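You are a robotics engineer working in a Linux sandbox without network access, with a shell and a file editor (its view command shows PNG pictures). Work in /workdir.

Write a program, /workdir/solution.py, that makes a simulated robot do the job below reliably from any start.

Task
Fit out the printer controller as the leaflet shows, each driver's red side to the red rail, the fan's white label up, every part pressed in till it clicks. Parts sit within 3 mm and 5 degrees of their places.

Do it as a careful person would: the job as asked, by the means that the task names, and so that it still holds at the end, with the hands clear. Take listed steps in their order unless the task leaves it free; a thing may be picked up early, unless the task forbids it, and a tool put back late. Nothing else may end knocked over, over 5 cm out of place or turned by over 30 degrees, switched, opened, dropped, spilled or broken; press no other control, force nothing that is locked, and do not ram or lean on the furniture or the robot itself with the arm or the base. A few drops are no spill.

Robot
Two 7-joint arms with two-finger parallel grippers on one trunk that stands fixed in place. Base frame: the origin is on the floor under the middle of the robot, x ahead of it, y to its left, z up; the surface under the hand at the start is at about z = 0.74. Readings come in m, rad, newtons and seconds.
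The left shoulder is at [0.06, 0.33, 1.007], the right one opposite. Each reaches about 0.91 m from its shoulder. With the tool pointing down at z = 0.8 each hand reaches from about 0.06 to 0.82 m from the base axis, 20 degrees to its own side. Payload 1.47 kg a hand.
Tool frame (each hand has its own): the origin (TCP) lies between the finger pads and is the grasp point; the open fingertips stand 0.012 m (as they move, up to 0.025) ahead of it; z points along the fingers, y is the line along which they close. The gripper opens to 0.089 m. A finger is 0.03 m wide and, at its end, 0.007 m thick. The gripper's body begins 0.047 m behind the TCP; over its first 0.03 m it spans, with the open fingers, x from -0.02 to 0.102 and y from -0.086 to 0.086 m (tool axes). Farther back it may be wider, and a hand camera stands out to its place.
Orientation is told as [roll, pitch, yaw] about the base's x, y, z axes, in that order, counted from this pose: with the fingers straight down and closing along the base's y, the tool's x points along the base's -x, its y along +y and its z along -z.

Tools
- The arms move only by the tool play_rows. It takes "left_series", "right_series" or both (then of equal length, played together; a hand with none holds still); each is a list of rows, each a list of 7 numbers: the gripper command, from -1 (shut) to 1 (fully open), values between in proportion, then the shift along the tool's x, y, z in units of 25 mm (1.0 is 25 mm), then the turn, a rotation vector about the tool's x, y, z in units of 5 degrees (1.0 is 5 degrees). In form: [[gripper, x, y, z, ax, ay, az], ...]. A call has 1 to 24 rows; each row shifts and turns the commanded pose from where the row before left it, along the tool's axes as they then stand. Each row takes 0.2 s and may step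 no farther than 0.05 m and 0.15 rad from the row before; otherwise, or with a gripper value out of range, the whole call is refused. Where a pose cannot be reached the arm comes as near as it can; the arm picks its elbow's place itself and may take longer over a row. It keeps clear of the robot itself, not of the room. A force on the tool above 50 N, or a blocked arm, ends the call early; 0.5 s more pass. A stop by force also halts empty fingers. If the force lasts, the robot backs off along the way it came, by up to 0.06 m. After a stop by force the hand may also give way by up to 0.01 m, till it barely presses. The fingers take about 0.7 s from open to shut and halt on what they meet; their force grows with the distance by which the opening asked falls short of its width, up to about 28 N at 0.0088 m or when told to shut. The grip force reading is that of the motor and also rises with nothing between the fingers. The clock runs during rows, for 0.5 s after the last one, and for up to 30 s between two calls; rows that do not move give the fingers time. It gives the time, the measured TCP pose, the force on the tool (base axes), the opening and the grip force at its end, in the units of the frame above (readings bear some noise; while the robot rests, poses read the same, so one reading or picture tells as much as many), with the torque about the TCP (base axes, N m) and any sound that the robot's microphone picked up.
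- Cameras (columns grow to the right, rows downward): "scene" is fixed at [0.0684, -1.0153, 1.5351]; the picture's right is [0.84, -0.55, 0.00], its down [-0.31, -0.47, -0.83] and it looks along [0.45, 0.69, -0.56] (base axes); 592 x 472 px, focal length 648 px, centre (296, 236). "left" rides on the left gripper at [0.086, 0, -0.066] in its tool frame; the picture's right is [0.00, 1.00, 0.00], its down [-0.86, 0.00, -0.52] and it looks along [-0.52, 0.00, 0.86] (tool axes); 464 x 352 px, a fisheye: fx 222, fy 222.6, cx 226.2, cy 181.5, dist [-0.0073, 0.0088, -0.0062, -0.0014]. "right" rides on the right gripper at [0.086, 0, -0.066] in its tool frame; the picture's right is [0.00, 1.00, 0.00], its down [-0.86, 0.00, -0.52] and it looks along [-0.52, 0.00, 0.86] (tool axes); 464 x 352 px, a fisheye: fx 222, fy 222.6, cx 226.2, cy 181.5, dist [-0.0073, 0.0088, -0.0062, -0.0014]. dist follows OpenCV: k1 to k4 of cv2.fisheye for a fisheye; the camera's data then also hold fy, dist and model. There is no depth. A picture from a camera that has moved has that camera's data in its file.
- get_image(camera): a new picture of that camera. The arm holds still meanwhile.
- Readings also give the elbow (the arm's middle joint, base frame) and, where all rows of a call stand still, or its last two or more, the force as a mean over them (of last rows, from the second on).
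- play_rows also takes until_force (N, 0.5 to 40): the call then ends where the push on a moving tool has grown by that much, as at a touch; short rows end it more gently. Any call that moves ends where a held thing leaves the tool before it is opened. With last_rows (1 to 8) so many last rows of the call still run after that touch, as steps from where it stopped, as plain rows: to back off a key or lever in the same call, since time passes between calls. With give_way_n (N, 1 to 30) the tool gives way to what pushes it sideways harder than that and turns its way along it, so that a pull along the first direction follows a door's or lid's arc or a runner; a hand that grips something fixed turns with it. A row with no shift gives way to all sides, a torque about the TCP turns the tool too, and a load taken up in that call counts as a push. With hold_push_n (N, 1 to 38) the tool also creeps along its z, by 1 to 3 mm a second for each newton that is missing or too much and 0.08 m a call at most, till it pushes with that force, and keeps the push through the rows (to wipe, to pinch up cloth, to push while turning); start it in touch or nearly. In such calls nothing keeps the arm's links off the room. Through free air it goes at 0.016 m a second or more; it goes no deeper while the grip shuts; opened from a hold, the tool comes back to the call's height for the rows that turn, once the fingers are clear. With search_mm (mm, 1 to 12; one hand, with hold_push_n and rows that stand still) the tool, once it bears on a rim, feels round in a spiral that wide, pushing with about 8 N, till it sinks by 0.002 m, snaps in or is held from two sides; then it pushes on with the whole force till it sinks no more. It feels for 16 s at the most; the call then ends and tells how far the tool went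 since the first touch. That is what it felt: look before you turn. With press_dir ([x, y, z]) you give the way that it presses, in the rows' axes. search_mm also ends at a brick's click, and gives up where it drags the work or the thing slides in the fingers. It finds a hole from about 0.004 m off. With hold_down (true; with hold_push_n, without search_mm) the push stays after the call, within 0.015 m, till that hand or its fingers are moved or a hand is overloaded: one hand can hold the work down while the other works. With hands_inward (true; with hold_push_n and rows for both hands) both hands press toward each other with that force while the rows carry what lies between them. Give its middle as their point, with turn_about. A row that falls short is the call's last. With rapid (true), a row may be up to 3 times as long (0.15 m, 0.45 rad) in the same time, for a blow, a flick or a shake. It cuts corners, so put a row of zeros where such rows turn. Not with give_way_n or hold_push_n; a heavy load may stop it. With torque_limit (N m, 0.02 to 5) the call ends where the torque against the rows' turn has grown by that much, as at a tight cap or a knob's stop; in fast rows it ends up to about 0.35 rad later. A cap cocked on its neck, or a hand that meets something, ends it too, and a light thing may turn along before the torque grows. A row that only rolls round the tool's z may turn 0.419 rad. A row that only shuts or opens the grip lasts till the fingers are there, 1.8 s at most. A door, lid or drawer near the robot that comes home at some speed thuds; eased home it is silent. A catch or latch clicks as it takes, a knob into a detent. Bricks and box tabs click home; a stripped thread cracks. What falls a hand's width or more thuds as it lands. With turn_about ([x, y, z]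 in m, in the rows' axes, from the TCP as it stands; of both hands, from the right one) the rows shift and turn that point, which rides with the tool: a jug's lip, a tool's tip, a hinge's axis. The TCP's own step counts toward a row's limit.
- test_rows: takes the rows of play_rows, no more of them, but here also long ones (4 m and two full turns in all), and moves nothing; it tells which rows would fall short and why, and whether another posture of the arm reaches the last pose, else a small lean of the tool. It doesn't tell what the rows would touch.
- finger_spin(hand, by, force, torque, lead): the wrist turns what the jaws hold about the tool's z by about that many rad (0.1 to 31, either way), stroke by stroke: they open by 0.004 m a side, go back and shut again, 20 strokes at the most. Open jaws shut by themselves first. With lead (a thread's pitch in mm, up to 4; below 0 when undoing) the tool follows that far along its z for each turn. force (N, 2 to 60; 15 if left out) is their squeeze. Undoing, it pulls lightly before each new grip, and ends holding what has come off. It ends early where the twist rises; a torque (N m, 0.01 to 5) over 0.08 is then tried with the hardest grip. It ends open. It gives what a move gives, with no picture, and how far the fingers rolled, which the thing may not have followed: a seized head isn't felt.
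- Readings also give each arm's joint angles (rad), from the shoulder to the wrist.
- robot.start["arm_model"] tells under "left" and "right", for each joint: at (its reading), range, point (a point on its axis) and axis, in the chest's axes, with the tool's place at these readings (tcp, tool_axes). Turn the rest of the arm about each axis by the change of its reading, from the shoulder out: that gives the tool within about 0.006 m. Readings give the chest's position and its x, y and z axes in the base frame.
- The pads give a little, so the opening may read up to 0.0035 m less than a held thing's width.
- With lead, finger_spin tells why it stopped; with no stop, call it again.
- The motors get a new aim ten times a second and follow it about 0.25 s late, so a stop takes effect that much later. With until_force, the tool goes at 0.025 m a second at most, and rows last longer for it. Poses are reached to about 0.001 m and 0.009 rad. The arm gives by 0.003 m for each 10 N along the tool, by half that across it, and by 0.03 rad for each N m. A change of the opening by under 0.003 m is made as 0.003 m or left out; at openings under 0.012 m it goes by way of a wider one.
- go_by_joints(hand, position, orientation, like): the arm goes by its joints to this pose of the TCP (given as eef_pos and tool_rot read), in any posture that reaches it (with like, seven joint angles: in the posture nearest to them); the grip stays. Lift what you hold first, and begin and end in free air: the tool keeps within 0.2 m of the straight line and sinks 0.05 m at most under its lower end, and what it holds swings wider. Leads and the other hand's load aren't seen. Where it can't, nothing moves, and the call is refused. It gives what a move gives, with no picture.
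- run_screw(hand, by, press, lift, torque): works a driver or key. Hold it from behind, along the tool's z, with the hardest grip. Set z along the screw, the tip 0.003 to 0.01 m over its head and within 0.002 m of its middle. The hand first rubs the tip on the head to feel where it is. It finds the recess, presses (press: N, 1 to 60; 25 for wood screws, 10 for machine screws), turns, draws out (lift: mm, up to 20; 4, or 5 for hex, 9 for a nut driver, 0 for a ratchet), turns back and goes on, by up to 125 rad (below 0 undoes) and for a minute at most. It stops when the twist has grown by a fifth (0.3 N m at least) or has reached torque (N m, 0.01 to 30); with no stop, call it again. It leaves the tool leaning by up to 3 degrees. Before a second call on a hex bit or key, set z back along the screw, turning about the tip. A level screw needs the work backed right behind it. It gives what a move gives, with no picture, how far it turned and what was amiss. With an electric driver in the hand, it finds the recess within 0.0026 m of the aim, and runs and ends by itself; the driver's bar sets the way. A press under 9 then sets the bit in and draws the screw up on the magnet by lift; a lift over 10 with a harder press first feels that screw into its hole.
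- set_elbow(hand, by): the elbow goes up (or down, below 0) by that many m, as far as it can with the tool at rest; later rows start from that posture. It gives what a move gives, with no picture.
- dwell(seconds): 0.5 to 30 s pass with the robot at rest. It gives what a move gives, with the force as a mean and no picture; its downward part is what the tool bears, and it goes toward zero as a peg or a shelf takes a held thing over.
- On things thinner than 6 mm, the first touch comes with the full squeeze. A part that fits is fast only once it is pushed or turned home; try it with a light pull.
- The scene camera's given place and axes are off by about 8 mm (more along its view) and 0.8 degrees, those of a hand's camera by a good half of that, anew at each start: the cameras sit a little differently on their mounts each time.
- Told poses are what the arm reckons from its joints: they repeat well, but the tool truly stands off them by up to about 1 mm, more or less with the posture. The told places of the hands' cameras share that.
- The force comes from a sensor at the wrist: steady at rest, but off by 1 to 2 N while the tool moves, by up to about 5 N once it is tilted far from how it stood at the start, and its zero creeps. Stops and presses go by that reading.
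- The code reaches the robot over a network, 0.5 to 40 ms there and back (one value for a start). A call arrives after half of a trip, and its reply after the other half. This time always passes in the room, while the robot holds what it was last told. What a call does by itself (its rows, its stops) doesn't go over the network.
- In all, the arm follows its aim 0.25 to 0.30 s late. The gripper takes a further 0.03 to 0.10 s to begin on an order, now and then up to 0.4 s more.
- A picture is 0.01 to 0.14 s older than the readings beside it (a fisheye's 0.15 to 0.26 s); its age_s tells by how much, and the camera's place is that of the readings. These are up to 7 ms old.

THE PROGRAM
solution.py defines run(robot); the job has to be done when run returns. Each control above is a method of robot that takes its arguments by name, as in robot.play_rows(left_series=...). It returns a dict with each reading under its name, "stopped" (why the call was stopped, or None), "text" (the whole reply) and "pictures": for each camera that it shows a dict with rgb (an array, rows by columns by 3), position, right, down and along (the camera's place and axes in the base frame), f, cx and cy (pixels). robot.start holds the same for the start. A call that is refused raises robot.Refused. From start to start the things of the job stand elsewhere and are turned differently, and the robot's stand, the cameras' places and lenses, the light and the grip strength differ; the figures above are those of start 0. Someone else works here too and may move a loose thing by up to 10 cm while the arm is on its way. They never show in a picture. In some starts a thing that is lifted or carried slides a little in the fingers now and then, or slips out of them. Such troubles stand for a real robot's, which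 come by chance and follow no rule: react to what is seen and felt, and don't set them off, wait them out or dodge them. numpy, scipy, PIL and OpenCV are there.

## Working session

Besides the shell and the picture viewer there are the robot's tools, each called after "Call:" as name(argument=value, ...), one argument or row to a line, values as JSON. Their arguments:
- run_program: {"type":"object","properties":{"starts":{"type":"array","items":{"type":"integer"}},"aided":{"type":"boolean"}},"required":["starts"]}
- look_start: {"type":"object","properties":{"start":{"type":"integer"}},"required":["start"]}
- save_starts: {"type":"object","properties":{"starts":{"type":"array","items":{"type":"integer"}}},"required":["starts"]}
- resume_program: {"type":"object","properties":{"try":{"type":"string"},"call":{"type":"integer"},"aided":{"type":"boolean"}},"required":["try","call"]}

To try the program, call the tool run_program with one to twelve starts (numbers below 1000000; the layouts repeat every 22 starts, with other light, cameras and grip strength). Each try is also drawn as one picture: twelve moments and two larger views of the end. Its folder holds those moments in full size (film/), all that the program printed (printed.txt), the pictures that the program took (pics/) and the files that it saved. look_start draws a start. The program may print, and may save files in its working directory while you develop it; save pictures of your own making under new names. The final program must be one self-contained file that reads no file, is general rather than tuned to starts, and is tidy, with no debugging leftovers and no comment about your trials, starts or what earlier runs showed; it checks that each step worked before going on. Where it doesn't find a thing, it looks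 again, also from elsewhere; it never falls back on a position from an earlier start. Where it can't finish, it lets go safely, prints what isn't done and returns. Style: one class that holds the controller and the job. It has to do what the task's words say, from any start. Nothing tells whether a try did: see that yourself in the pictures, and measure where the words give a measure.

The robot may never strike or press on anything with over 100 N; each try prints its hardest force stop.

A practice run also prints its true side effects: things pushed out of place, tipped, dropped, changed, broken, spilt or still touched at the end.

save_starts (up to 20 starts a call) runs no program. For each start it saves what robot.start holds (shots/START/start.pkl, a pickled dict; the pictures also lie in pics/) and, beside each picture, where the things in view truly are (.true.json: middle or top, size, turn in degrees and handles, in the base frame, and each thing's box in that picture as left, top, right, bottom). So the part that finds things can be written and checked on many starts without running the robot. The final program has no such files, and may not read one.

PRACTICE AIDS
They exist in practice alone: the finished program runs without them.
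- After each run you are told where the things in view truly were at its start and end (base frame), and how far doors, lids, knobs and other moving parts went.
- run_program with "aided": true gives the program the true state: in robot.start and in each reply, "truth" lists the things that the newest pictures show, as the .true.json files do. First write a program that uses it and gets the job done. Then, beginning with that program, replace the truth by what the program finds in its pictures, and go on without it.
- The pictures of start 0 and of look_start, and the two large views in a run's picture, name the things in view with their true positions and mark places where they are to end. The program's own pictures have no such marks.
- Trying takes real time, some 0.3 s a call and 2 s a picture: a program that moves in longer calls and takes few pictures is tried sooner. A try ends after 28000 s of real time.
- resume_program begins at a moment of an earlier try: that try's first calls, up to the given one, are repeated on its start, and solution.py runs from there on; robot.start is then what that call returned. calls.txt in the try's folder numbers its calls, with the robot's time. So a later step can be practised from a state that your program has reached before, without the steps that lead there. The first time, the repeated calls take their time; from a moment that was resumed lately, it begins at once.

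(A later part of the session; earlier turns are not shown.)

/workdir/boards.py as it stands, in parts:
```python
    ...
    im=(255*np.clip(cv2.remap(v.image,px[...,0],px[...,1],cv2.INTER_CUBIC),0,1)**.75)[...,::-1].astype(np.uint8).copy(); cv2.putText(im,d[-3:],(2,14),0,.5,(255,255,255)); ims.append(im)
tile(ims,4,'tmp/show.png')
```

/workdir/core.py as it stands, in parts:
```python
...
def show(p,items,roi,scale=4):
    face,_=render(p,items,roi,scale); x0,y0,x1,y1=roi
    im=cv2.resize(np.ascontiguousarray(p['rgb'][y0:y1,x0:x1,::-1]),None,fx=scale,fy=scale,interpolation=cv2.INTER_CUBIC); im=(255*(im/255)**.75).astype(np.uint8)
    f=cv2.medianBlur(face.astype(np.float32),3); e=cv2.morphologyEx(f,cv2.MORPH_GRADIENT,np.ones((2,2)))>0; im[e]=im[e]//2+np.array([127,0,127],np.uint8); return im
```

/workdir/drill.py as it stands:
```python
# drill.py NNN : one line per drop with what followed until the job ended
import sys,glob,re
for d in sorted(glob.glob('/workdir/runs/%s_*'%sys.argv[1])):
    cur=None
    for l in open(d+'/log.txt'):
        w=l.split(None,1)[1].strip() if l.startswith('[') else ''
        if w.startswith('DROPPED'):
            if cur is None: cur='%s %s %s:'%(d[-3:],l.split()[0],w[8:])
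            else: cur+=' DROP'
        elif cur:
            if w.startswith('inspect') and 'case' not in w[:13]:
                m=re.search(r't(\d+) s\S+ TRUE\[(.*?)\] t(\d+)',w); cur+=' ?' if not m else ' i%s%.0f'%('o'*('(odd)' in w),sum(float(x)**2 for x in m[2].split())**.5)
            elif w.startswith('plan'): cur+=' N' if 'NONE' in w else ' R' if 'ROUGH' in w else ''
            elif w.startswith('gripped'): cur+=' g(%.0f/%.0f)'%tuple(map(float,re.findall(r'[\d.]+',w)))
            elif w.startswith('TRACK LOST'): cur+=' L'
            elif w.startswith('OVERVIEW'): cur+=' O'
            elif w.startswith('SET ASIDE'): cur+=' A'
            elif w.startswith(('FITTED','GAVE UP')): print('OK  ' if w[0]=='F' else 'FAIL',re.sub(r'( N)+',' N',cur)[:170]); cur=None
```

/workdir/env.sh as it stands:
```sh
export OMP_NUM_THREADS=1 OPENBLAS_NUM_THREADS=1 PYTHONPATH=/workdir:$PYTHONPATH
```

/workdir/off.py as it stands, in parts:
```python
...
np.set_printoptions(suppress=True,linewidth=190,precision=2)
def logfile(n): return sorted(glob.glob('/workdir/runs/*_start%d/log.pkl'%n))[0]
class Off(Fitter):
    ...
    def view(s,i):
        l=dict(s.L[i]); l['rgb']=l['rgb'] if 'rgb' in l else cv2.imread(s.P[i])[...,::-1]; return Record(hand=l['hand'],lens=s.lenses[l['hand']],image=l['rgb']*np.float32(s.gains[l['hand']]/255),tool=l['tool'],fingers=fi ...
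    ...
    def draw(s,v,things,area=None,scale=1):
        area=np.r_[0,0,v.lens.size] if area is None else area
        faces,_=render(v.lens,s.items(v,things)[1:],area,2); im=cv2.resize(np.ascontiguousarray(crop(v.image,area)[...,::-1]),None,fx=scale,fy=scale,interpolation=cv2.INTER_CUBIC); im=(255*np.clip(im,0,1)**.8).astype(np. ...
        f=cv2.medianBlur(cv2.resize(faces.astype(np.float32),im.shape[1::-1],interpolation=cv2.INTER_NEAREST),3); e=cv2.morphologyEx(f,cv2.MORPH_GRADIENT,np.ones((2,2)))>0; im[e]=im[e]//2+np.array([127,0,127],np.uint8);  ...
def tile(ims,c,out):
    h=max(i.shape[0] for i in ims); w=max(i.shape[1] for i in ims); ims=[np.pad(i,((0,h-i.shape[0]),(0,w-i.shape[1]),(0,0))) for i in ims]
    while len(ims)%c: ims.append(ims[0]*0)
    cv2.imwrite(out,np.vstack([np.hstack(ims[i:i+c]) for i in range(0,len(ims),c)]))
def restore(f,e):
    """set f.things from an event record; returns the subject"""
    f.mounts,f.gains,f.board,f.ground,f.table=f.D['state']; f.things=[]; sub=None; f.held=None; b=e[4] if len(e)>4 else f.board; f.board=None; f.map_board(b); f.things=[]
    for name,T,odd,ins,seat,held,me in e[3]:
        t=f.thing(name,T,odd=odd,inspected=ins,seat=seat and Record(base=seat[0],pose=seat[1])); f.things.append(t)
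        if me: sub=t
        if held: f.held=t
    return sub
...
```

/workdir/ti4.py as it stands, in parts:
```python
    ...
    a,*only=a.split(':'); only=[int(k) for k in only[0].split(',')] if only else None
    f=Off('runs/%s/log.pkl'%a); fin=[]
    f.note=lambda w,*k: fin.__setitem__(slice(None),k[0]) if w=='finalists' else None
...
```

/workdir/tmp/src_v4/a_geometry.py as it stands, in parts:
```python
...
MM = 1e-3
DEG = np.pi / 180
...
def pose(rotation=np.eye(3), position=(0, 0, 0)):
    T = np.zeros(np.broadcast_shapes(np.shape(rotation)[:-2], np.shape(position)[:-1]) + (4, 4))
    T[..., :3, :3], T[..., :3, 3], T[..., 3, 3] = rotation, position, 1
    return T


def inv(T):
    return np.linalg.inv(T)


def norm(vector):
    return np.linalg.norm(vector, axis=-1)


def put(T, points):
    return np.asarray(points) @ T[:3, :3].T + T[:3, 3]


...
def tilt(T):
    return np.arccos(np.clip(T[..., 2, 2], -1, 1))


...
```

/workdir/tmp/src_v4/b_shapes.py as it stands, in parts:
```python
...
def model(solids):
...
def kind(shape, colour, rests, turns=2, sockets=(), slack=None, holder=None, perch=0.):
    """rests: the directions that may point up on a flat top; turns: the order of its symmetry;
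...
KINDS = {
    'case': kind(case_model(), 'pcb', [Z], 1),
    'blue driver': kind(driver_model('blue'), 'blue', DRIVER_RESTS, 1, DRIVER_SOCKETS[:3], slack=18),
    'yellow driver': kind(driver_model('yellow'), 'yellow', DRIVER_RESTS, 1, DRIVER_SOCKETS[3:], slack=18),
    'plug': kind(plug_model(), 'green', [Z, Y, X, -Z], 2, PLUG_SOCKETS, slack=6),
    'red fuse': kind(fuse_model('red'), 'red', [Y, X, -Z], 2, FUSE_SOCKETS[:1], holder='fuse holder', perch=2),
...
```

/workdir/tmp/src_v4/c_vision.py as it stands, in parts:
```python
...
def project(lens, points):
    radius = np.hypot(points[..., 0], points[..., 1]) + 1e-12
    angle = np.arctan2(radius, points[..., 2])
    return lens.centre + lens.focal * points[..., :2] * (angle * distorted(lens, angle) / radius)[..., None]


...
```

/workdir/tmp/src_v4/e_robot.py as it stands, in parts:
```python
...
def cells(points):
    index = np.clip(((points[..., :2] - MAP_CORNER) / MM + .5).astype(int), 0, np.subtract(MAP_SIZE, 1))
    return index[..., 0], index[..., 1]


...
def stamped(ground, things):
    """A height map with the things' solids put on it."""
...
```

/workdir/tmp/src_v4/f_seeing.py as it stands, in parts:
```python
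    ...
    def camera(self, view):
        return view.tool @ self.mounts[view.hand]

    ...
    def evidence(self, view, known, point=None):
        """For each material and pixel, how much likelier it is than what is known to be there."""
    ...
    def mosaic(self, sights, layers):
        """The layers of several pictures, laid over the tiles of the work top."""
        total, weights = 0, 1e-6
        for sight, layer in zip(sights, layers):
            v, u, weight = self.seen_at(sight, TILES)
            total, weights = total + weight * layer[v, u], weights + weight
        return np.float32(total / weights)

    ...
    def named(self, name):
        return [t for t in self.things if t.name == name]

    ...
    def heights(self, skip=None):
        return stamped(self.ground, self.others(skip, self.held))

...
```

```bash
cd /workdir; . ./env.sh; python drill.py 021 | cut -c1-150; grep -E "STOP" runs/021*/log.txt | grep -v "held thing left" | sed 's/runs.021_start//; s/.log.txt//' | cut -c1-150
```

```text
FAIL 221 [983/132] blue fuse: i1 i1 R R g(0/13) i2 i2 N i2 i2 R R g(0/20) i1 i1 R N i1 i1 N i1 i1 R R g(0/16) i1 i1 R R g(0/17) i1 i1 R R g(0/18) i1 i
OK   221 [1311/197] wifi module: io2 io2 g(24/24) g(25/24) i1 g(6/5)
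OK   221 [1436/215] lid: L L i1 i1 g(47/47) g(47/47) A g(47/47)
FAIL 221 [1588/235] fan: ? ? ? ? ? ? O ? ? ? O io3 io2 g(42/40) i1 g(40/40) i1 g(40/40) A DROP ? ? ? ? ? O ? ? ? O ? ? ? O ? ? ?
OK   224 [664/87] red fuse: io1 io1 g(19/19) g(19/19) g(5/5)
OK   224 [834/109] blue fuse: io1 io1 R R g(6/20) A i1 g(6/5) i1 g(6/5) g(6/5)
OK   224 [990/132] wifi module: i2 i1 g(25/24) io1 io1 R R g(25/24) A i0 g(25/24) A DROP io56 io55 ? ? io152 io151 N ? O i1 g(5/5) g(6/5) A i0 g(6/5)
OK   224 [1311/187] lid: L L i1 i1 g(47/47) g(47/47) A DROP L L i1 g(47/47) g(47/47) A g(47/47) A DROP i1 g(47/47)
FAIL 224 [1561/230] fan: ? ? ? O ? ? ? O ? ? ? O ? ? ?
OK   225 [700/98] red fuse: io1 io1 R g(20/19) g(19/19) io2 io2 g(6/5) g(6/5) g(6/5)
OK   225 [917/128] blue fuse: i1 i1 g(2/2) ? g(5/5) g(6/5) g(5/5)
OK   225 [1066/149] wifi module: io1 io2 R R g(31/30) A i0 g(25/24) i2 g(5/5)
OK   225 [1201/169] lid: L L i7 i1 g(47/47) g(47/47) A DROP L L i2 g(47/47)
OK   225 [1332/190] fan: ? ? ? ? O ? ? ? O ? ? ? O ? ? ? i2 i1 g(40/40) A DROP ? i6 ? g(20/20) i1 g(40/40) i0 g(40/40) A i0 i1 i1 g(40/40) i1 g(40/40)
OK   227 [94/16] blue driver: i0 g(14/14)
OK   227 [312/48] blue driver: io1 io1 g(23/22) g(14/14) g(14/14)
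OK   227 [810/112] red fuse: io0 io0 g(20/19) A DROP i1 g(20/19) A DROP i1 g(19/19) g(6/5)
FAIL 227 [1016/142] blue fuse: i2 i2 R g(0/19) i2 i1 N i2 i2 R R g(0/19) i2 i1 R R g(0/20) i2 i1 R R g(0/19) i1 i1 R R g(0/17) i0 i1 N i1 i1 R R g(0/2
OK   227 [1392/211] wifi module: i1 i1 g(27/28) i1 g(25/24) g(6/5)
OK   227 [1517/230] lid: L L i1 i1 g(47/47) A DROP i1 g(47/47) A DROP i2 g(47/47)
FAIL 227 [1649/254] fan: ? ? ? ? ? ? O ? ? ? O ? ? ? O ? ? ? ?
OK   228 [478/66] yellow driver: i1 g(21/21) i2 g(14/14)
OK   228 [815/107] red fuse: io1 io1 R R g(19/19) A i1 g(19/19) g(6/5)
OK   228 [963/129] blue fuse: io1 io1 g(19/19) g(5/5) g(6/5) g(6/5) g(6/5)
OK   228 [1266/175] wifi module: io2 io1 g(6/5) i0 g(25/24) io2 io1 g(25/24) g(25/24) g(6/5) A i1 g(25/24) i1 g(6/5)
OK   228 [1524/210] lid: L L i1 i1 g(47/47) g(47/47) A DROP L L i1 g(47/47)
OK   228 [1696/236] fan: i1 g(40/40) g(40/40) i1 g(40/40) i1 g(40/40) A DROP i1 g(40/40) i0 g(40/40) i1 g(40/40)
OK   229 [641/83] red fuse: io1 io1 g(20/19) g(19/19) g(6/5)
OK   229 [782/103] blue fuse: io3 io3 R R g(19/19) A DROP i1 g(19/19) g(6/5) i1 R g(19/19) A DROP i1 g(19/19) A DROP i1 g(19/19) g(6/5)
OK   229 [1028/141] wifi module: i2 i2 R R g(25/30) A i1 g(25/24) A DROP ? ? O i2 g(25/24) g(25/24) i1 g(5/5)
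OK   229 [1266/180] lid: L L i6 i0 g(47/47) g(47/47) A DROP L L i1 g(47/47)
OK   229 [1416/203] fan: ? i1 g(40/40) A DROP ? ? ? ? ? ? O i1 g(20/20) i0 g(40/40) i1 g(40/40)
OK   232 [716/97] red fuse: io0 io0 R R g(19/21) A i1 g(19/19) g(19/19) g(6/5) A DROP io1 io1 g(6/5) i1 g(6/5) g(6/5)
OK   232 [992/137] blue fuse: i1 g(19/19) g(19/19) g(6/5)
OK   232 [1106/152] wifi module: io1 io2 R R g(25/25) A i1 g(25/24) i0 g(5/5)
OK   232 [1237/172] lid: L L i2 i1 g(47/47) g(47/47) A DROP i1 g(47/47)
OK   232 [1387/195] fan: i1 g(40/40) A DROP ? ? ? O i1 g(40/40) i1 g(40/40) i1 g(40/40)
OK   233 [588/82] red fuse: i1 g(19/19) g(6/5)
OK   233 [735/102] blue fuse: i1 g(19/19) g(19/19) g(5/5)
OK   233 [848/117] wifi module: i1 g(28/28) g(25/24) i1 g(6/5)
OK   233 [966/133] lid: L L i2 i1 g(47/47) g(47/47) A DROP L L i2 i2 g(47/47) g(47/47)
FAIL 233 [1152/162] fan: ? ? ? ? O ? O ? O ? ? ?
OK   235 [706/99] red fuse: io2 io1 R R g(19/19) A i1 g(19/19) g(19/19) g(6/5)
OK   235 [878/122] blue fuse: i1 g(6/5) A DROP i1 g(19/19) g(19/19) g(6/5)
OK   235 [1019/142] wifi module: i1 g(25/24) g(25/24) g(0/2) i1 g(2/2)
OK   235 [1147/160] lid: L L i2 i3 g(47/47) g(47/47) A DROP L L i1 g(47/47)
OK   235 [1284/181] fan: ? ? ? O i1 g(40/40) A DROP ? ? ? O ? ? ? O ? ? ? O i1 i1 g(40/40)
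OK   236 [303/47] blue driver: i1 i1 g(21/21) g(14/14) g(14/14)
OK   236 [523/74] yellow driver: i1 g(21/21) g(14/14) g(14/14)
OK   236 [863/118] red fuse: i1 i1 g(5/5) i1 g(6/5) g(6/5) g(6/5)
OK   236 [1048/144] blue fuse: i1 g(19/19) g(19/19) g(6/5)
FAIL 236 [1162/159] wifi module: i1 i1 N i1 i1 N i1 i1 N i1 i1 N i1 i1 N i1 i1 N i1 i1 N i1 i1 N i1 i1 N i1 i1 N i1 i1 N i1 i1 N i1 i1 N i1 i1 N i1 i1
OK   236 [1453/226] lid: L i1 i1 g(47/47) g(47/47) A DROP i1 g(47/47)
FAIL 236 [1600/249] fan: ? ? ? ? O ? ? ? O ? ? ? O ? ? ?
OK   239 [62/13] blue driver: i1 R R g(25/28) A i1 g(14/14) g(14/14) g(14/14)
OK   239 [636/84] plug: i0 g(18/17) i1 g(13/13)
FAIL 239 [778/102] red fuse: i1 i1 N i1 i1 R R g(0/14) i1 i1 N i1 i1 N i1 i1 N i1 i1 N i1 i1 N i1 i1 N i1 i1 N i1 i1 N i1 i1 N i1 i1 N i1 i1
OK   239 [1086/167] blue fuse: io1 io0 R R g(20/23) A i1 g(19/19) g(6/5)
FAIL 239 [1211/186] wifi module: ? ? ? ? ? O ? ? ? ? ? O ? ? ? ? O ? ?
OK   239 [1557/268] lid: L L i2 i3 g(47/47) g(47/47) A DROP L i2 g(47/47)
FAIL 239 [1713/291] fan: ? ? ? O i1 g(40/40) A DROP i1 g(40/40) A DROP ? ? ? ? O ? ? ? O ? ? ? O ? ? ?
OK   240 [597/82] red fuse: ? io1 io1 g(19/19) g(6/5) i1 g(6/5) g(5/5)
FAIL 240 [817/113] blue fuse: i1 i0 R R g(0/20) i1 i1 N i1 i1 R N i1 i1 N i1 i1 N i1 i1 N i1 i1 N i1 i1 N i1 i1 R R g(0/8) i2 i1 R N i1 i1 R R g(0/16)
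OK   240 [1125/176] wifi module: i1 i1 g(28/28) i1 g(6/5) g(6/5)
OK   240 [1267/198] lid: L L i2 i3 g(47/47) g(47/47) A DROP L L i2 i2 g(47/47) g(47/47)
FAIL 240 [1454/227] fan: ? ? ? ? O ? ? ? ? O ? ? ? O ? ? ?
221:[1645/248]    STOP go_by_joints stopped (right hand): the force on the tool passed its limit at 60 N (the readings are from after the stop); the c
221:[1871/288]    STOP play_rows stopped in row 2 (right hand): the force on the tool passed its limit at 60 N (the readings are from after the stop);
221:[1873/288]    STOP play_rows stopped in row 3 (right hand): the force on the tool passed its limit at 54 N (the readings are from after the stop);
221:[1934/302]    STOP play_rows stopped in row 3 (right hand): the force on the tool passed its limit at 54 N (the readings are from after the stop);
221:[1940/303]    STOP play_rows stopped in row 3 (right hand): the force on the tool passed its limit at 63 N (the readings are from after the stop);
221:[1941/303]    STOP go_by_joints stopped (right hand): the force on the tool passed its limit at 52 N (the readings are from after the stop); the c
225:[1468/219]    STOP go_by_joints stopped (right hand): the force on the tool passed its limit at 62 N (the readings are from after the stop); the c
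225:[1478/220]    STOP play_rows stopped in row 3 (right hand): the force on the tool passed its limit at 50 N (the readings are from after the stop);
236:[1741/282]    STOP play_rows stopped in row 2 (right hand): the force on the tool passed its limit at 62 N (the readings are from after the stop);
236:[1742/282]    STOP go_by_joints stopped (right hand): the force on the tool passed its limit at 59 N (the readings are from after the stop); the c
239:[1986/349]    STOP go_by_joints stopped (right hand): the force on the tool passed its limit at 51 N (the readings are from after the stop); the c
239:[1987/349]    STOP go_by_joints stopped (right hand): the force on the tool passed its limit at 76 N (the readings are from after the stop); the c
239:[1992/350]    STOP go_by_joints stopped (right hand): the force on the tool passed its limit at 78 N (the readings are from after the stop); the c
```

```bash
cd /workdir; . ./env.sh; for s in 224 233; do grep -A9 "DRILL fan" runs/021_start$s/log.txt | grep -v "^   " | cut -c1-170; done; cat > tmp/tf.py <<'EOF'
from off import *
ims=[]
for d in sorted(glob.glob('runs/021_*')):
    f=Off(d+'/log.pkl'); f.mounts,f.gains,f.board,f.ground,f.table=f.D['state']
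    import re
    for m in re.finditer(r'\[\d+/(\d+)\] DRILL fan',open(d+'/log.txt').read()):
        i=int(m[1])+2; v=f.view(i); c=[k for k in f.L[i]['truth'] if 'size' in k and 'fan' in k['name']]
        if not c: print(d,i,'no truth'); continue
        k=c[0]; p=project(v.lens,put(inv(f.camera(v)),k['centre'])).astype(int); r=60; p=np.clip(p,r,v.lens.size-r)
        im=f.draw(v,[],np.r_[p-r,p+r],2); cv2.putText(im,'%s:%d t%d'%(d[-3:],i,k['tilt']),(2,12),0,.45,(255,255,255)); ims.append(im)
tile(ims,5,'tmp/show.png')
EOF
python tmp/tf.py
```

```text
[1561/230] DRILL fan [-19.3  12.5   0. ]
[1561/230] SET ASIDE fan w0.0
[1561/230] DROPPED fan
[1572/233] inspect fan NOT FOUND at [266.  -2. 757.] | 0:t90:c-35 -78:t89:c-45 -234:t89:c-18 -254:t179:c-36 o-300:t
[1579/235] inspect fan NOT FOUND at [266. -35. 757.] | o0:t102:c-58 o-207:t133:c-21 -216:t90:c-40 -230:t179:c-32 o-
[1586/237] inspect fan NOT FOUND at [266. -68. 757.] | o0:t101:c-44 -330:t90:c-31 -474:t89:c-34 -509:t179:c-33 -652
[1586/237] OVERVIEW
[1629/247] inspect fan NOT FOUND at [245. 679. 757.] | o0:t98:c-19 o-56:t93:c-6
[1638/249] inspect fan NOT FOUND at [ 239. -563.  757.] | 0:t90:c-8 -351:t89:c-9 o-352:t92:c-1 -753:t89:c-6 -770:t90:c
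[1645/251] inspect fan NOT FOUND at [ 239. -434.  757.] | o0:t110:c-4 -69:t90:c-16 -76:t179:c-26 o-206:t105:c-30 -266:
[1152/162] DRILL fan [-5.5  2.   0. ]
[1152/162] SET ASIDE fan w0.0
[1152/162] DROPPED fan
[1156/163] inspect fan NOT FOUND at [554. -32. 757.] | 0:t0:c30 -1643:t179:c30 -1924:t0:c30 -3666:t179:c30 -3693:t8
[1156/163] inspect fan NOT FOUND at [554. -32. 757.] | 0:t0:c30 -1643:t179:c30 -1924:t0:c30 -3666:t179:c30 -3693:t8
[1163/165] inspect fan NOT FOUND at [269.   4. 757.] | 0:t90:c-16 -214:t89:c-17 o-229:t130:c-32 -547:t90:c-17 o-559
[1171/167] inspect fan NOT FOUND at [269. -29. 757.] | o0:t99:c-22 -171:t90:c-29 o-290:t103:c-19 -298:t89:c-25 o-51
[1171/167] OVERVIEW
[1208/175] survey 
```

View /workdir/tmp/show.png

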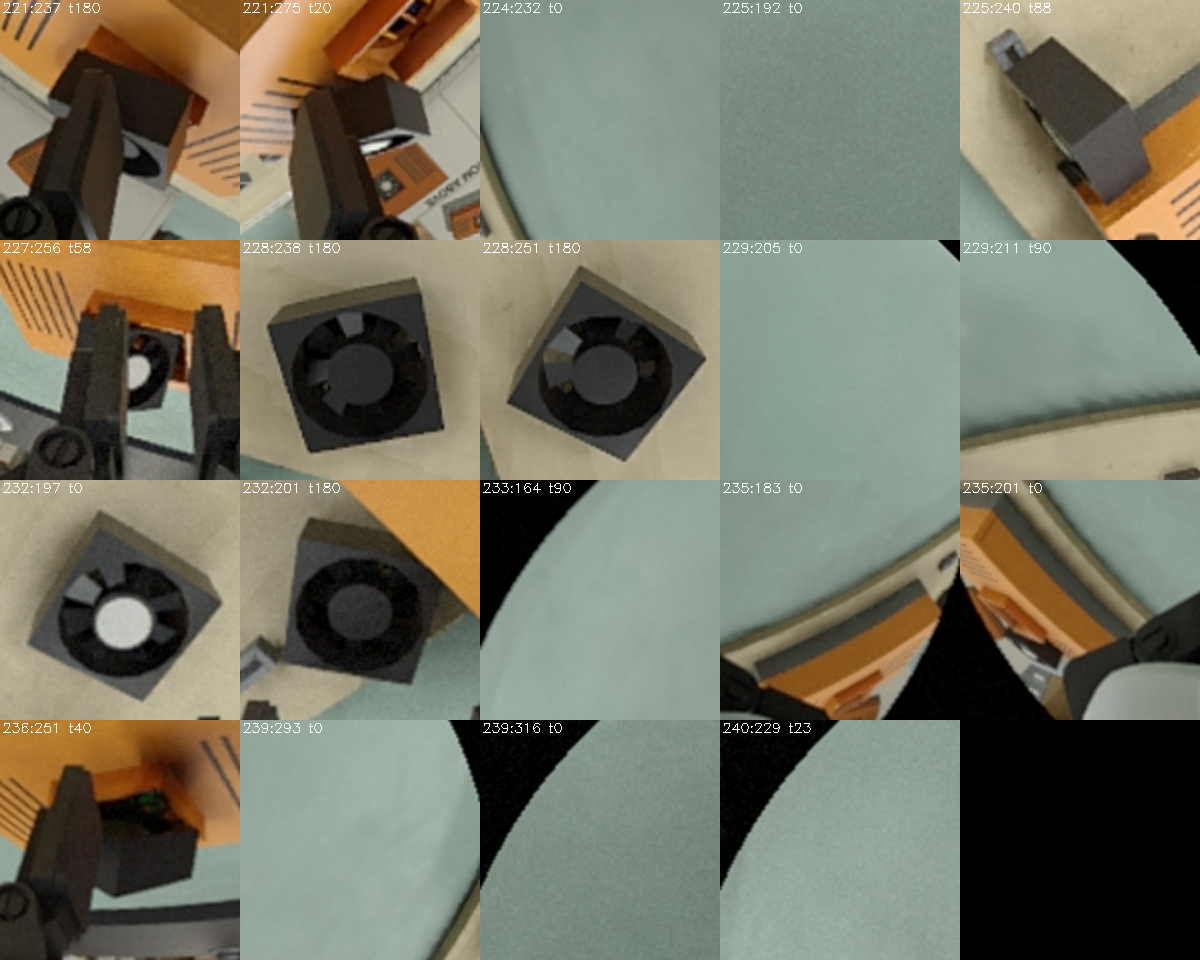

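```bash
cd /workdir; . ./env.sh; for a in 221:1645 221:1871 225:1468 236:1741 239:1986; do s=${a%:*}; n=${a#*:}; echo "== $a"; grep -v "^   " runs/021_start$s/log.txt | grep -B1 -A4 "^\[$n/" | cut -c1-175 | sed 's/the force on the tool passed its limit//; s/(the readings are.*//'; done; python - <<'EOF'
from off import *
for s,i in ((221,247),(221,288),(225,219),(236,282),(239,349)):
    L=pickle.load(open('runs/021_start%d/log.pkl'%s,'rb'))['log']
    k=[k for l in L[:i+1] for k in l['truth'] if 'fan' in k['name']][-1]; print(s,k['centre'],k['tilt'],k.get('size'))
EOF
```

```text
== 221:1645
[1610/240] OVERVIEW
[1645/248]    STOP go_by_joints stopped (right hand):  at 60 N 
[1645/248]    TRAVEL FAILED right [ 242.5 -536.4  820.5] [120 -15   0] at [ 266.9 -535.8  829.7] [122 -13   1]
[1647/248]    TRAVEL FAILED right [ 246.8 -535.2  820.5] [100 -15   0] at [ 254.1 -542.7  830.1] [100 -14   0]
[1654/250] inspect fan NOT FOUND at [ 248. -548.  757.] | o0:t111:c-34 o-10:t125:c-24 o-200:t122:c-34 -247:t90:c-27 -3
[1663/252] inspect fan NOT FOUND at [311.  28. 757.] | 0:t179:c-18 -102:t89:c-39 -116:t90:c-39 -131:t89:c-39 -311:t
[1670/253]    TRAVEL FAILED right [ 281.4 -488.4  805.6] [-80  15   0] at [ 285.1 -490.7  811.5] [-80  14  -2]
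== 221:1871
[1835/280] OVERVIEW
[1871/288]    STOP play_rows stopped in row 2 (right hand):  at 60 N 
[1871/288]    TRAVEL FAILED right [ 251.5 -548.4  820.5] [120 -15   0] at [ 268.7 -546.3  824.8] [121 -14   2]
[1873/288]    STOP play_rows stopped in row 3 (right hand):  at 54 N 
[1873/288]    TRAVEL FAILED right [ 255.8 -547.2  820.5] [100 -15   0] at [ 267.8 -553.9  833. ] [101 -14   1]
[1880/290] inspect fan NOT FOUND at [ 257. -560.  757.] | o0:t118:c-26 o-9:t108:c-39 -47:t89:c-48 -63:t89:c-24 -109:t8
[1888/292] inspect fan NOT FOUND at [ 275. -449.  757.] | o0:t91:c-20 o-42:t92:c-21 o-221:t113:c-16 o-378:t114:c-13 -4
== 225:1468
[1464/219] inspect fan NOT FOUND at [ 161. -185.  757.] | o0:t144:c-2 o-216:t129:c-4 o-249:t130:c-4 o-275:t138:c-4 o-4
[1468/219]    STOP go_by_joints stopped (right hand):  at 62 N 
[1468/219]    TRAVEL FAILED right [ 148.9 -597.   804.7] [-120   15    0] at [ 176.9 -608.   830.7] [-121   14   -1]
[1471/219]    TRAVEL FAILED right [ 167.9 -546.4  820.4] [120 -15   0] at [ 170.2 -546.9  822.8] [120 -15   1]
[1478/220]    STOP play_rows stopped in row 3 (right hand):  at 50 N 
[1478/220]    TRAVEL FAILED right [ 177.8 -546.3  820.4] [ 80 -15   0] at [ 179.8 -547.3  826.2] [ 80 -15   1]
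[1481/220]    TRAVEL FAILED right [ 165.4 -589.4  814.5] [-100    0    0] at [ 169.8 -595.4  827.4] [-100   -2   -2]
== 236:1741
[1700/273] OVERVIEW
[1741/282]    STOP play_rows stopped in row 2 (right hand):  at 62 N 
[1741/282]    TRAVEL FAILED right [ 178.8 -720.2  811.8] [-160    0    0] at [ 199.  -710.7  841.1] [-164    1   -1]
[1742/282]    STOP go_by_joints stopped (right hand):  at 59 N 
[1742/282]    TRAVEL FAILED right [ 184.6 -733.   811.8] [-140    0    0] at [ 209.8 -722.7  825.6] [-146   -1   -1]
[1745/283] inspect fan NOT FOUND at [ 218. -710.  757.] | 0:t89:c-19 o-137:t102:c-19 o-150:t116:c-4 o-227:t91:c-13 o-2
[1752/284]    TRAVEL FAILED right [ 221.5 -725.   811.8] [-120    0    0] at [ 224.6 -726.9  820. ] [-120   -1   -1]
== 239:1986
[1985/349] inspect fan NOT FOUND at [ 254. -668.  757.] | o0:t92:c-4 o-25:t96:c-2 -220:t89:c-2 o-354:t94:c-1 o-365:t10
[1986/349]    STOP go_by_joints stopped (right hand):  at 51 N 
[1986/349]    TRAVEL FAILED right [ 203.4 -596.3  818.1] [-100    0    0] at [ 226.8 -611.2  829.4] [-96  -2   0]
[1987/349]    STOP go_by_joints stopped (right hand):  at 76 N 
[1987/349]    TRAVEL FAILED right [ 185.8 -606.4  808.2] [-120   15    0] at [ 222.  -618.1  833.9] [-110    5   -1]
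[1992/350]    STOP go_by_joints stopped (right hand):  at 78 N 
[1992/350]    TRAVEL FAILED right [ 178.3 -565.   819.4] [120 -15 -20] at [ 205.  -587.1  847.2] [157  -6 -23]
221 [0.615, 0.009, 0.818] 150 [0.04, 0.04, 0.02]
221 [0.659, -0.02, 0.815] 18 [0.04, 0.04, 0.02]
225 [0.567, -0.024, 0.82] 0 [0.04, 0.04, 0.02]
236 [0.601, -0.155, 0.82] 41 [0.04, 0.04, 0.02]
239 [0.567, -0.039, 0.809] 0 [0.04, 0.04, 0.02]
```

```bash
cd /workdir; . ./env.sh; cat > tmp/tm.py <<'EOF'
from off import *
ims=[]
for s in sys.argv[1:]:
    f=Off('runs/%s/log.pkl'%s); f.mounts,f.gains,f.board,f.ground,f.table=f.D['state']
    V=[f.view(i) for i in range(8)]; S=[f.evidence(v,[]) for v in V]
    im=np.dstack([f.mosaic(S,[v.image[...,c] for v in V]) for c in (2,1,0)]); im=(255*np.clip(im,0,1)**.8).astype(np.uint8)
    e=cv2.morphologyEx(np.uint8(f.table),cv2.MORPH_GRADIENT,np.ones((2,2)))>0; im[e]=(255,0,255); im[~f.table]=im[~f.table]*.7+np.array([0,0,60])
    im=np.ascontiguousarray(im[::-1,::-1]); cv2.putText(im,s,(2,12),0,.45,(255,255,255))
    for x,y in ((.267,-.536),(.177,-.608),(.2,-.71),(.222,-.618)): cv2.circle(im,(int(500-(y+.75)/.003),int(350-(x-.1)/.003)),3,(0,255,255),-1)
    ims.append(im)
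tile(ims,2,'tmp/show.png')
EOF
python tmp/tm.py 021_start221 021_start225 021_start236 021_start239
```

```text
(no output)
```

View /workdir/tmp/show.png

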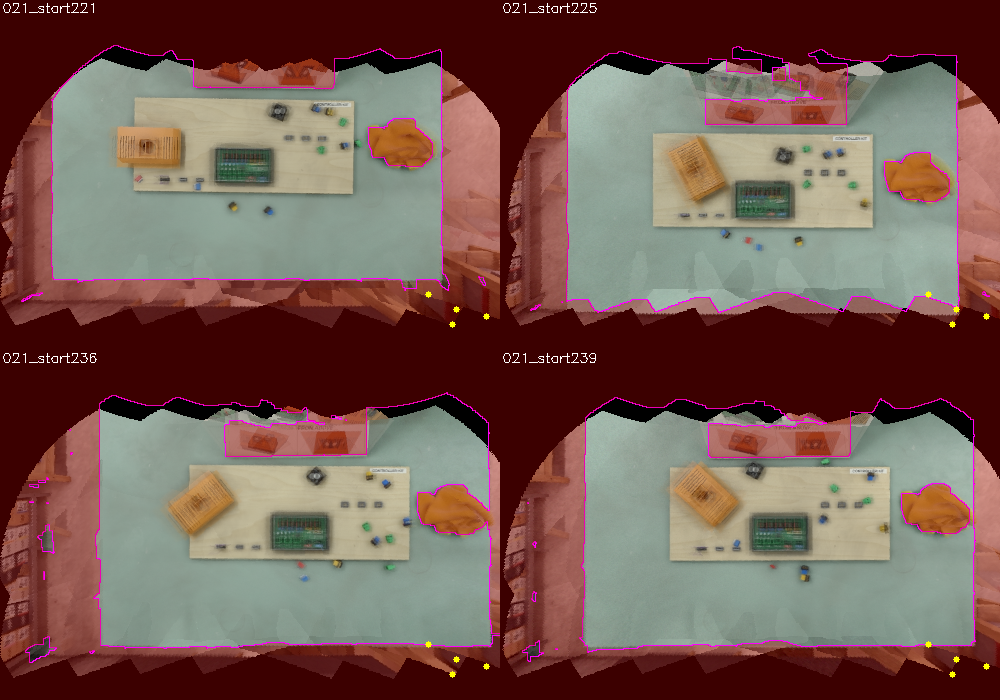

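```bash
cd /workdir; . ./env.sh; cat > tmp/tst.py <<'EOF'
from off import *
ims=[]
for n,pic,run in ((221,136,21),(221,190,21),(227,146,21),(236,163,21),(239,106,21),(240,117,21),(240,170,21),(163,185,19),(165,272,19),(168,168,19)):
    f=Off('runs/0%d_start%d/log.pkl'%(run,n)); e=[e for e in f.D['ev'] if e[0]=='plan' and e[2]>=pic][0]; t=restore(f,e); c=f.named('case')[0]
    H=f.heights(t); P=np.dstack([*np.meshgrid(np.arange(-100,100,.5),np.arange(70,-70,-.5))]); P=np.dstack([P,np.zeros(P.shape[:2])])*MM
    W=put(c.pose,P); h=(H[cells(W)]-c.pose[2,3])/MM; im=np.dstack([np.clip(90+h*7,0,255)]*3).astype(np.uint8)
    m=stamped(np.zeros_like(H),[t])[cells(W)]>0; im[m]=im[m]//2+np.array([0,0,127],np.uint8)
    L=inv(c.pose)@t.pose; cv2.putText(im,'%d %s t%d z%.0f'%(n,t.name,tilt(t.pose)/DEG,put(L,t.kind.model.middle)[2]*1e3),(2,12),0,.45,(0,255,255)); ims.append(im)
tile(ims,3,'tmp/show.png')
EOF
python tmp/tst.py; grep -A14 "DRILL wifi" runs/021_start239/log.txt | grep -v "^   \|track case" | cut -c1-150
```

```text
[1211/186] DRILL wifi module [-52.1 -23.4   0. ]
[1211/186] SET ASIDE wifi module w0.0
[1211/186] DROPPED wifi module
[1227/190] inspect wifi module NOT FOUND at [551. 145. 761.] | 
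[1235/192] inspect wifi module NOT FOUND at [620. -53. 761.] | o0:t154:c-26
[1243/194] inspect wifi module NOT FOUND at [620. -53. 761.] | 
[1251/196] inspect wifi module NOT FOUND at [644. -68. 761.] | o0:t143:c-9 o-4:t172:c-6
```

View /workdir/tmp/show.png

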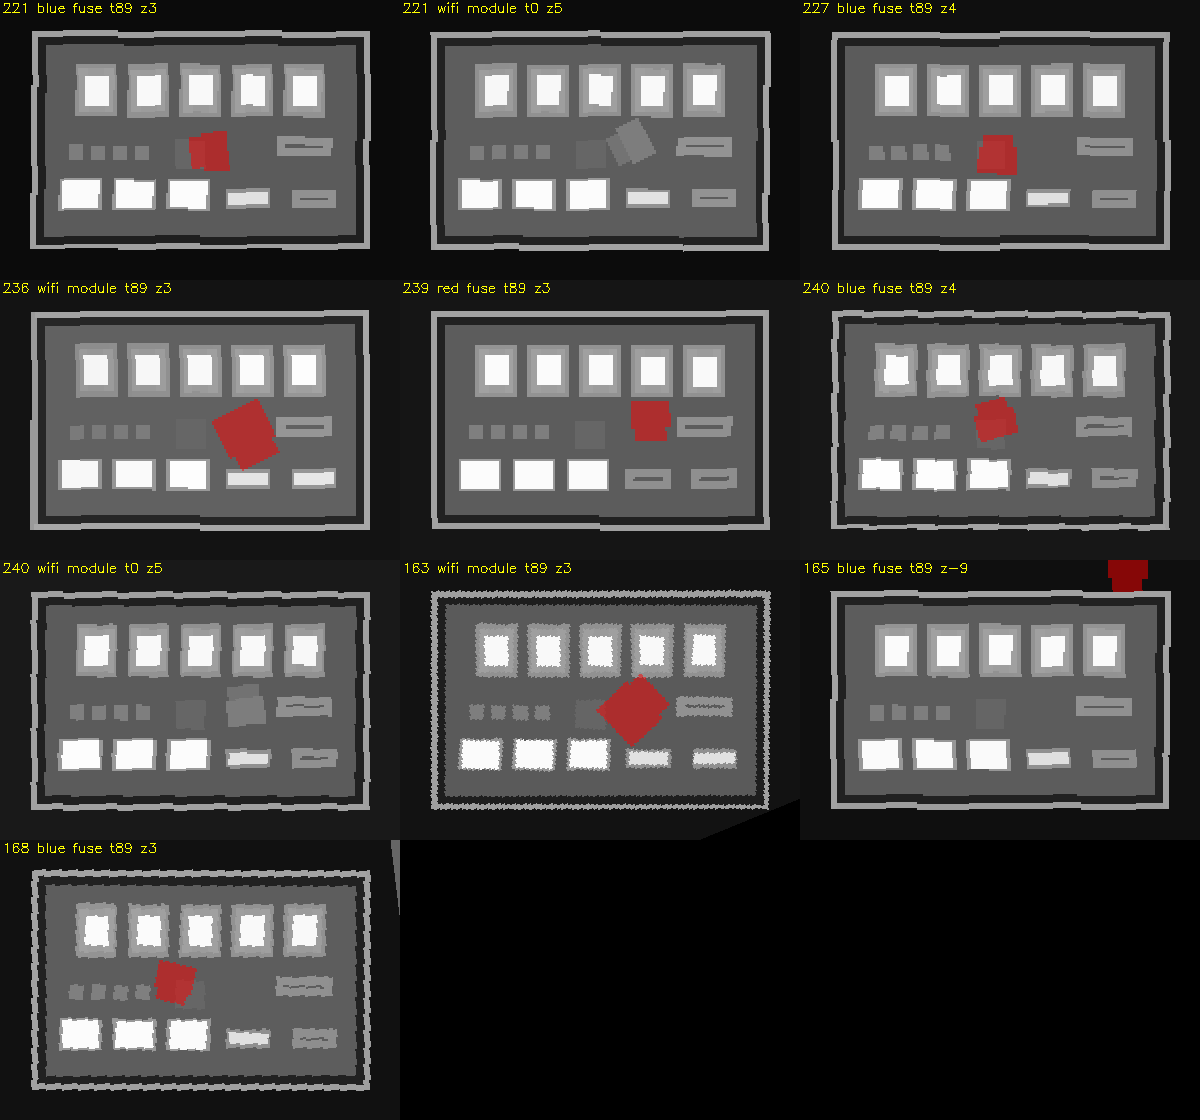

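```bash
cd /workdir; . ./env.sh; for s in 221 227 240; do echo == $s; awk '/DRILL blue fuse/{f=1} /GAVE UP/{f=0} f' runs/021_start$s/log.txt | grep -B1 -A1 "  lower" | grep -v "^--" | sed 's/^\[[0-9/]*\] *//; s/plan blue fuse//' | paste - - - | sed 's/  */ /g' | cut -c1-170 | head -8; done;  awk '/DRILL blue fuse/{f=1} /GAVE UP/{f=0} f' runs/021_start227/log.txt | grep -E "track|inspect" | sed 's/  */ /g' | cut -c1-130 | head -14
```

```text
== 221
 left w13/28 [180 15 0] ROUGH c-2.0	lower [0.2 0.2 1.4] [-0.1 -0. 0.1] F [-0.6 -0.5 1.1] stop w27.9	gripped 0.0 want 12.9
 left w20/26 [ 0 -17 0] ROUGH c-1.3	lower [0.1 0.6 1.5] [ 0.1 0. -0.2] F [-0.8 -0.7 0.9] stop w26.0	gripped 0.0 want 19.7
 right w16/29 [178 16 0] ROUGH c-1.2	lower [-0.1 0.4 1.2] [0.4 0. 0.1] F [-0.6 0.3 0.8] stop w28.5	gripped 0.0 want 16.4
 right w17/32 [ 0 -17 0] ROUGH c-1.1	lower [-0.1 -0.1 0.9] [ 0.2 -0.1 0.2] F [-0.7 0.7 1.1] stop w31.9	gripped 0.0 want 16.7
 left w18/26 [180 16 0] ROUGH c3.5	lower [ 0.5 -0.5 2.2] [0. 0.3 0.3] F [-0.6 -0.8 0.9] stop w26.0	gripped 0.0 want 18.0
== 227
 left w19/27 [179 17 0] ROUGH c-3.6	lower [0.5 0.1 1.6] [-0.2 0.1 0. ] F [-0.6 0.2 -0.7] stop w28.4	STOP play_rows stopped in row 3 (left hand): the held thing left the t
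 right w19/25 [-179 12 0] ROUGH c-1.3	lower [-0.9 0.2 -0.4] [-0. 0.2 0.4] F [0.3 0.8 1.8] w25.1	gripped 0.0 want 19.3
 right w20/30 [ 0 -11 0] ROUGH c-0.7	lower [ 0.6 -0.6 1.1] [-0. -0. -0.4] F [-0.4 -0.7 0.2] stop w28.1	gripped 0.0 want 19.5
 left w19/29 [ 1 -14 0] ROUGH c-0.6	lower [0.3 0.2 0.4] [-0.1 -0.1 0. ] F [-0.9 0.1 -0.6] stop w26.7	gripped 0.0 want 19.1
 left w17/27 [-179 14 0] ROUGH c1.8	lower [0.4 0.1 0.8] [ 0.1 -0.3 0.1] F [-0.8 -0.3 -0.3] stop w28.1	gripped 0.0 want 17.3
 left w20/26 [ 2 -15 0] ROUGH c0.9	lower [ 0.6 0.3 -0.4] [-0.3 0.1 -0.3] F [-0.9 0.4 1.8] w26.7	gripped 0.0 want 19.5
 right w17/31 [-179 14 0] ROUGH c1.7	lower [0.4 0.3 0.6] [-0.1 0.2 -0.2] F [-0.4 -0.4 0. ] stop w30.7	gripped 0.0 want 17.0
 right w6/23 [ 1 -17 0] ROUGH c1.0	lower [ 1. 0.2 -0. ] [-0.1 0.3 -0.1] F [ 0.2 -0.4 -0.1] stop w22.1	gripped 0.0 want 5.6
== 240
 left w20/28 [-180 17 0] ROUGH c-2.0	lower [-0.6 -0.7 1.3] [-0. 0.3 0.5] F [-0.5 -0.1 0.3] stop w28.7	gripped 0.0 want 19.9
 left w8/29 [ -3 -20 0] ROUGH c0.3	lower [-0.4 -0.2 -0.2] [-0.2 -0.1 0.1] F [ 0.1 -1.1 -0.5] stop w28.1	gripped 0.0 want 8.3
 right w16/32 [177 16 0] ROUGH c-0.7	lower [-0.4 0. 0.3] [-0.2 -0.2 -0.3] F [-0.5 -1. 0.4] stop w32.0	gripped 0.0 want 15.9
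 left w23/31 [177 -18 0] ROUGH c2.1	lower [ 0.3 -0.5 -0.9] [-0.2 -0.2 0.1] F [ 0. -0.8 -0.8] w30.0	gripped 0.0 want 23.2
[1022/143] track case@[550 -40 762] t0 s1.9 TRUE[ 0.4 -0.6 0. ] t0 moved [ 0.7 -0.3 -0.4] [ 0. -0.2 -0.1] s1.4 a11790 c0.44
[1025/144] track case@[549 -40 762] t0 s1.9 TRUE[-0.7 -1.2 -0.3] t0 moved [-0.4 -0.9 -0.7] [-0.2 0.2 -0.1] s1.6 a14220 c0.27
[1028/145] track case@[550 -39 762] t0 s1.9 TRUE[-0.3 -0.4 -0.1] t0 moved [ 0. -0.1 -0.5] [-0.4 0.2 -0.1] s1.7 a13818 c0.32
[1032/146] track case@[550 -40 762] t0 s1.9 TRUE[-0.3 -0.6 0.1] t0 moved [-0. -0.2 -0.3] [-0.2 0. -0.1] s1.7 a12763 c0.37
[1032/146] inspect blue fuse@[543 -38 767] t89 s1.8 TRUE[ 1.1 -0.7 1.7] t90 | 0:t89:c41 o-36:t87:c42 -52:t89:c39 o-148:t85:c36 o-1
[1036/147] track case@[550 -40 762] t0 s1.9 TRUE[ 0. -0.7 -0.1] t0 moved [ 0.3 -0.4 -0.5] [-0.1 -0.3 -0.1] s1.3 a11359 c0.28
[1043/148] track case@[549 -40 762] t0 s1.9 TRUE[-0.8 -0.7 0.2] t0 moved [-0.5 -0.4 -0.2] [-0.1 -0.2 -0.3] s1.7 a11860 c0.25
[1043/148] inspect blue fuse@[543 -38 766] t89 s1.4 TRUE[ 0.8 -0.9 1.4] t90 | o0:t88:c41 o0:t88:c41 -50:t89:c41 o-186:t65:c35 -222
[1048/149] track case@[550 -39 762] t0 s1.9 TRUE[-0.4 -0.2 0.4] t0 moved [-0.1 0.1 -0. ] [-0.4 0. -0.2] s1.8 a11454 c0.44
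[1048/149] track blue fuse@[543 -37 766] t89 s1.4 TRUE[ 0.6 -0. 1. ] t90 moved [-0.1 0.7 -0.3] [ 0. -0. -0.4] s2.2 a329 c0.48
[1059/150] track case@[550 -39 762] t0 s1.9 TRUE[-0.4 -0.5 0.4] t0 moved [-0. -0.3 0.1] [ 0. -0. -0.] s1.8 a12643 c0.38
[1063/151] track case@[549 -39 763] t0 s1.9 TRUE[-0.6 -0.2 0.5] t0 moved [-0.3 0. 0.2] [ 0.1 0.4 -0. ] s1.6 a12630 c0.26
[1063/151] inspect blue fuse@[544 -24 766] t89 s1.6 TRUE[-0.5 -0.3 1.5] t90 | o0:t87:c61 -93:t89:c50 o-480:t85:c40 -518:t90:c25 -5
[1067/152] track case@[549 -39 762] t0 s1.9 TRUE[-0.6 -0.2 0.3] t0 moved [-0.3 -0. -0.1] [ 0.5 -0.1 -0.1] s1.7 a11793 c0.37
```

```bash
cd /workdir; . ./env.sh; cat > tmp/tcap.py <<'EOF'
from off import *
seen=set()
for d in sorted(glob.glob('runs/019_*')+glob.glob('runs/021_*')):
    D=pickle.load(open(d+'/log.pkl','rb'))
    for e in D['ev']:
        if e[0]!='inspect': continue
        t=[k for k in e[3] if k[6]]; c=[k for k in e[3] if k[0]=='case']
        if not t or not c or KINDS[t[0][0]].large or t[0][0]=='fan': continue
        K=KINDS[t[0][0]]; L=inv(c[0][1])@t[0][1]; m=put(L,K.model.middle)*1e3; sk=put(L,K.skin)*1e3
        cap=min(norm(sk[:,:2]-[-62+11*i,-6]).min() for i in range(4))<2; chip=(abs(sk[:,:2]-[-5,-7]).max(1)<5).any()
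        tr=D['log'][e[2]-1]['truth']; k=[k for k in tr if 'size' in k and norm(k['centre']-put(t[0][1],K.model.middle))<.005]; kc=[k for k in tr if 'case' in k['name']]
        key=(d,t[0][0],*np.round(m[:2]/6))
        if (cap or chip) and k and kc and key not in seen and m[2]<12:
            seen.add(key); print(d[-3:],t[0][0],'cap' if cap else '','chip' if chip else '',m.round(),'true z %.1f'%((k[0]['centre'][2]-kc[0]['centre'][2])*1e3-.3),'tilt',k[0]['tilt'])
EOF
python tmp/tcap.py
```

```text
154 blue driver  chip [ 1. -7.  9.] true z 8.7 tilt 90
154 plug cap  [-66.   7.  11.] true z 10.7 tilt 65
154 wifi module cap  [-58.  -1.   8.] true z 7.7 tilt 89
155 blue fuse cap  [-29.   1.   6.] true z 4.7 tilt 107
156 plug  chip [ 5.  1. 10.] true z 8.7 tilt 90
157 wifi module cap  [-32.   2.  10.] true z 9.7 tilt 76
160 red fuse  chip [-0. -5.  4.] true z 2.7 tilt 90
162 yellow driver  chip [-13.  -6.  11.] true z 10.7 tilt 116
162 red fuse cap  [-48. -10.  11.] true z 7.7 tilt 128
162 wifi module cap  [-69.   7.   8.] true z 6.7 tilt 55
163 blue driver cap  [-24.  -5.  12.] true z 11.7 tilt 130
163 wifi module  chip [17. -4.  3.] true z 2.7 tilt 90
164 plug cap  [-33.   1.  11.] true z 10.7 tilt 117
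165 blue driver  chip [-13.  -7.  10.] true z 9.7 tilt 105
166 yellow driver cap  [-30.   4.  12.] true z 11.7 tilt 109
168 yellow driver  chip [ 9. -7. 10.] true z 9.7 tilt 105
168 blue fuse  chip [-13.  -1.   4.] true z 2.7 tilt 90
221 blue fuse  chip [ 4. -6.  3.] true z 2.7 tilt 90
221 blue fuse  chip [10. -4.  3.] true z 2.7 tilt 90
224 blue fuse cap chip [-22.  -6.   8.] true z 7.7 tilt 123
225 wifi module cap  [-36.  -1.   7.] true z 7.7 tilt 65
227 blue fuse  chip [-2. -7.  4.] true z 2.7 tilt 90
227 blue fuse  chip [-15.  -6.   4.] true z 2.7 tilt 90
227 blue fuse  chip [-15.  -6.   4.] true z 2.7 tilt 90
229 wifi module cap  [-56.  -3.   8.] true z 8.7 tilt 85
232 wifi module cap  [-51.  -1.   7.] true z 6.7 tilt 118
232 wifi module cap  [-51.  -1.   7.] true z 6.7 tilt 118
236 blue driver  chip [-1. -6.  8.] true z 7.7 tilt 103
240 blue fuse  chip [-2.  0.  4.] true z -0.3 tilt 0
240 blue fuse  chip [4. 0. 4.] true z -0.3 tilt 0
```

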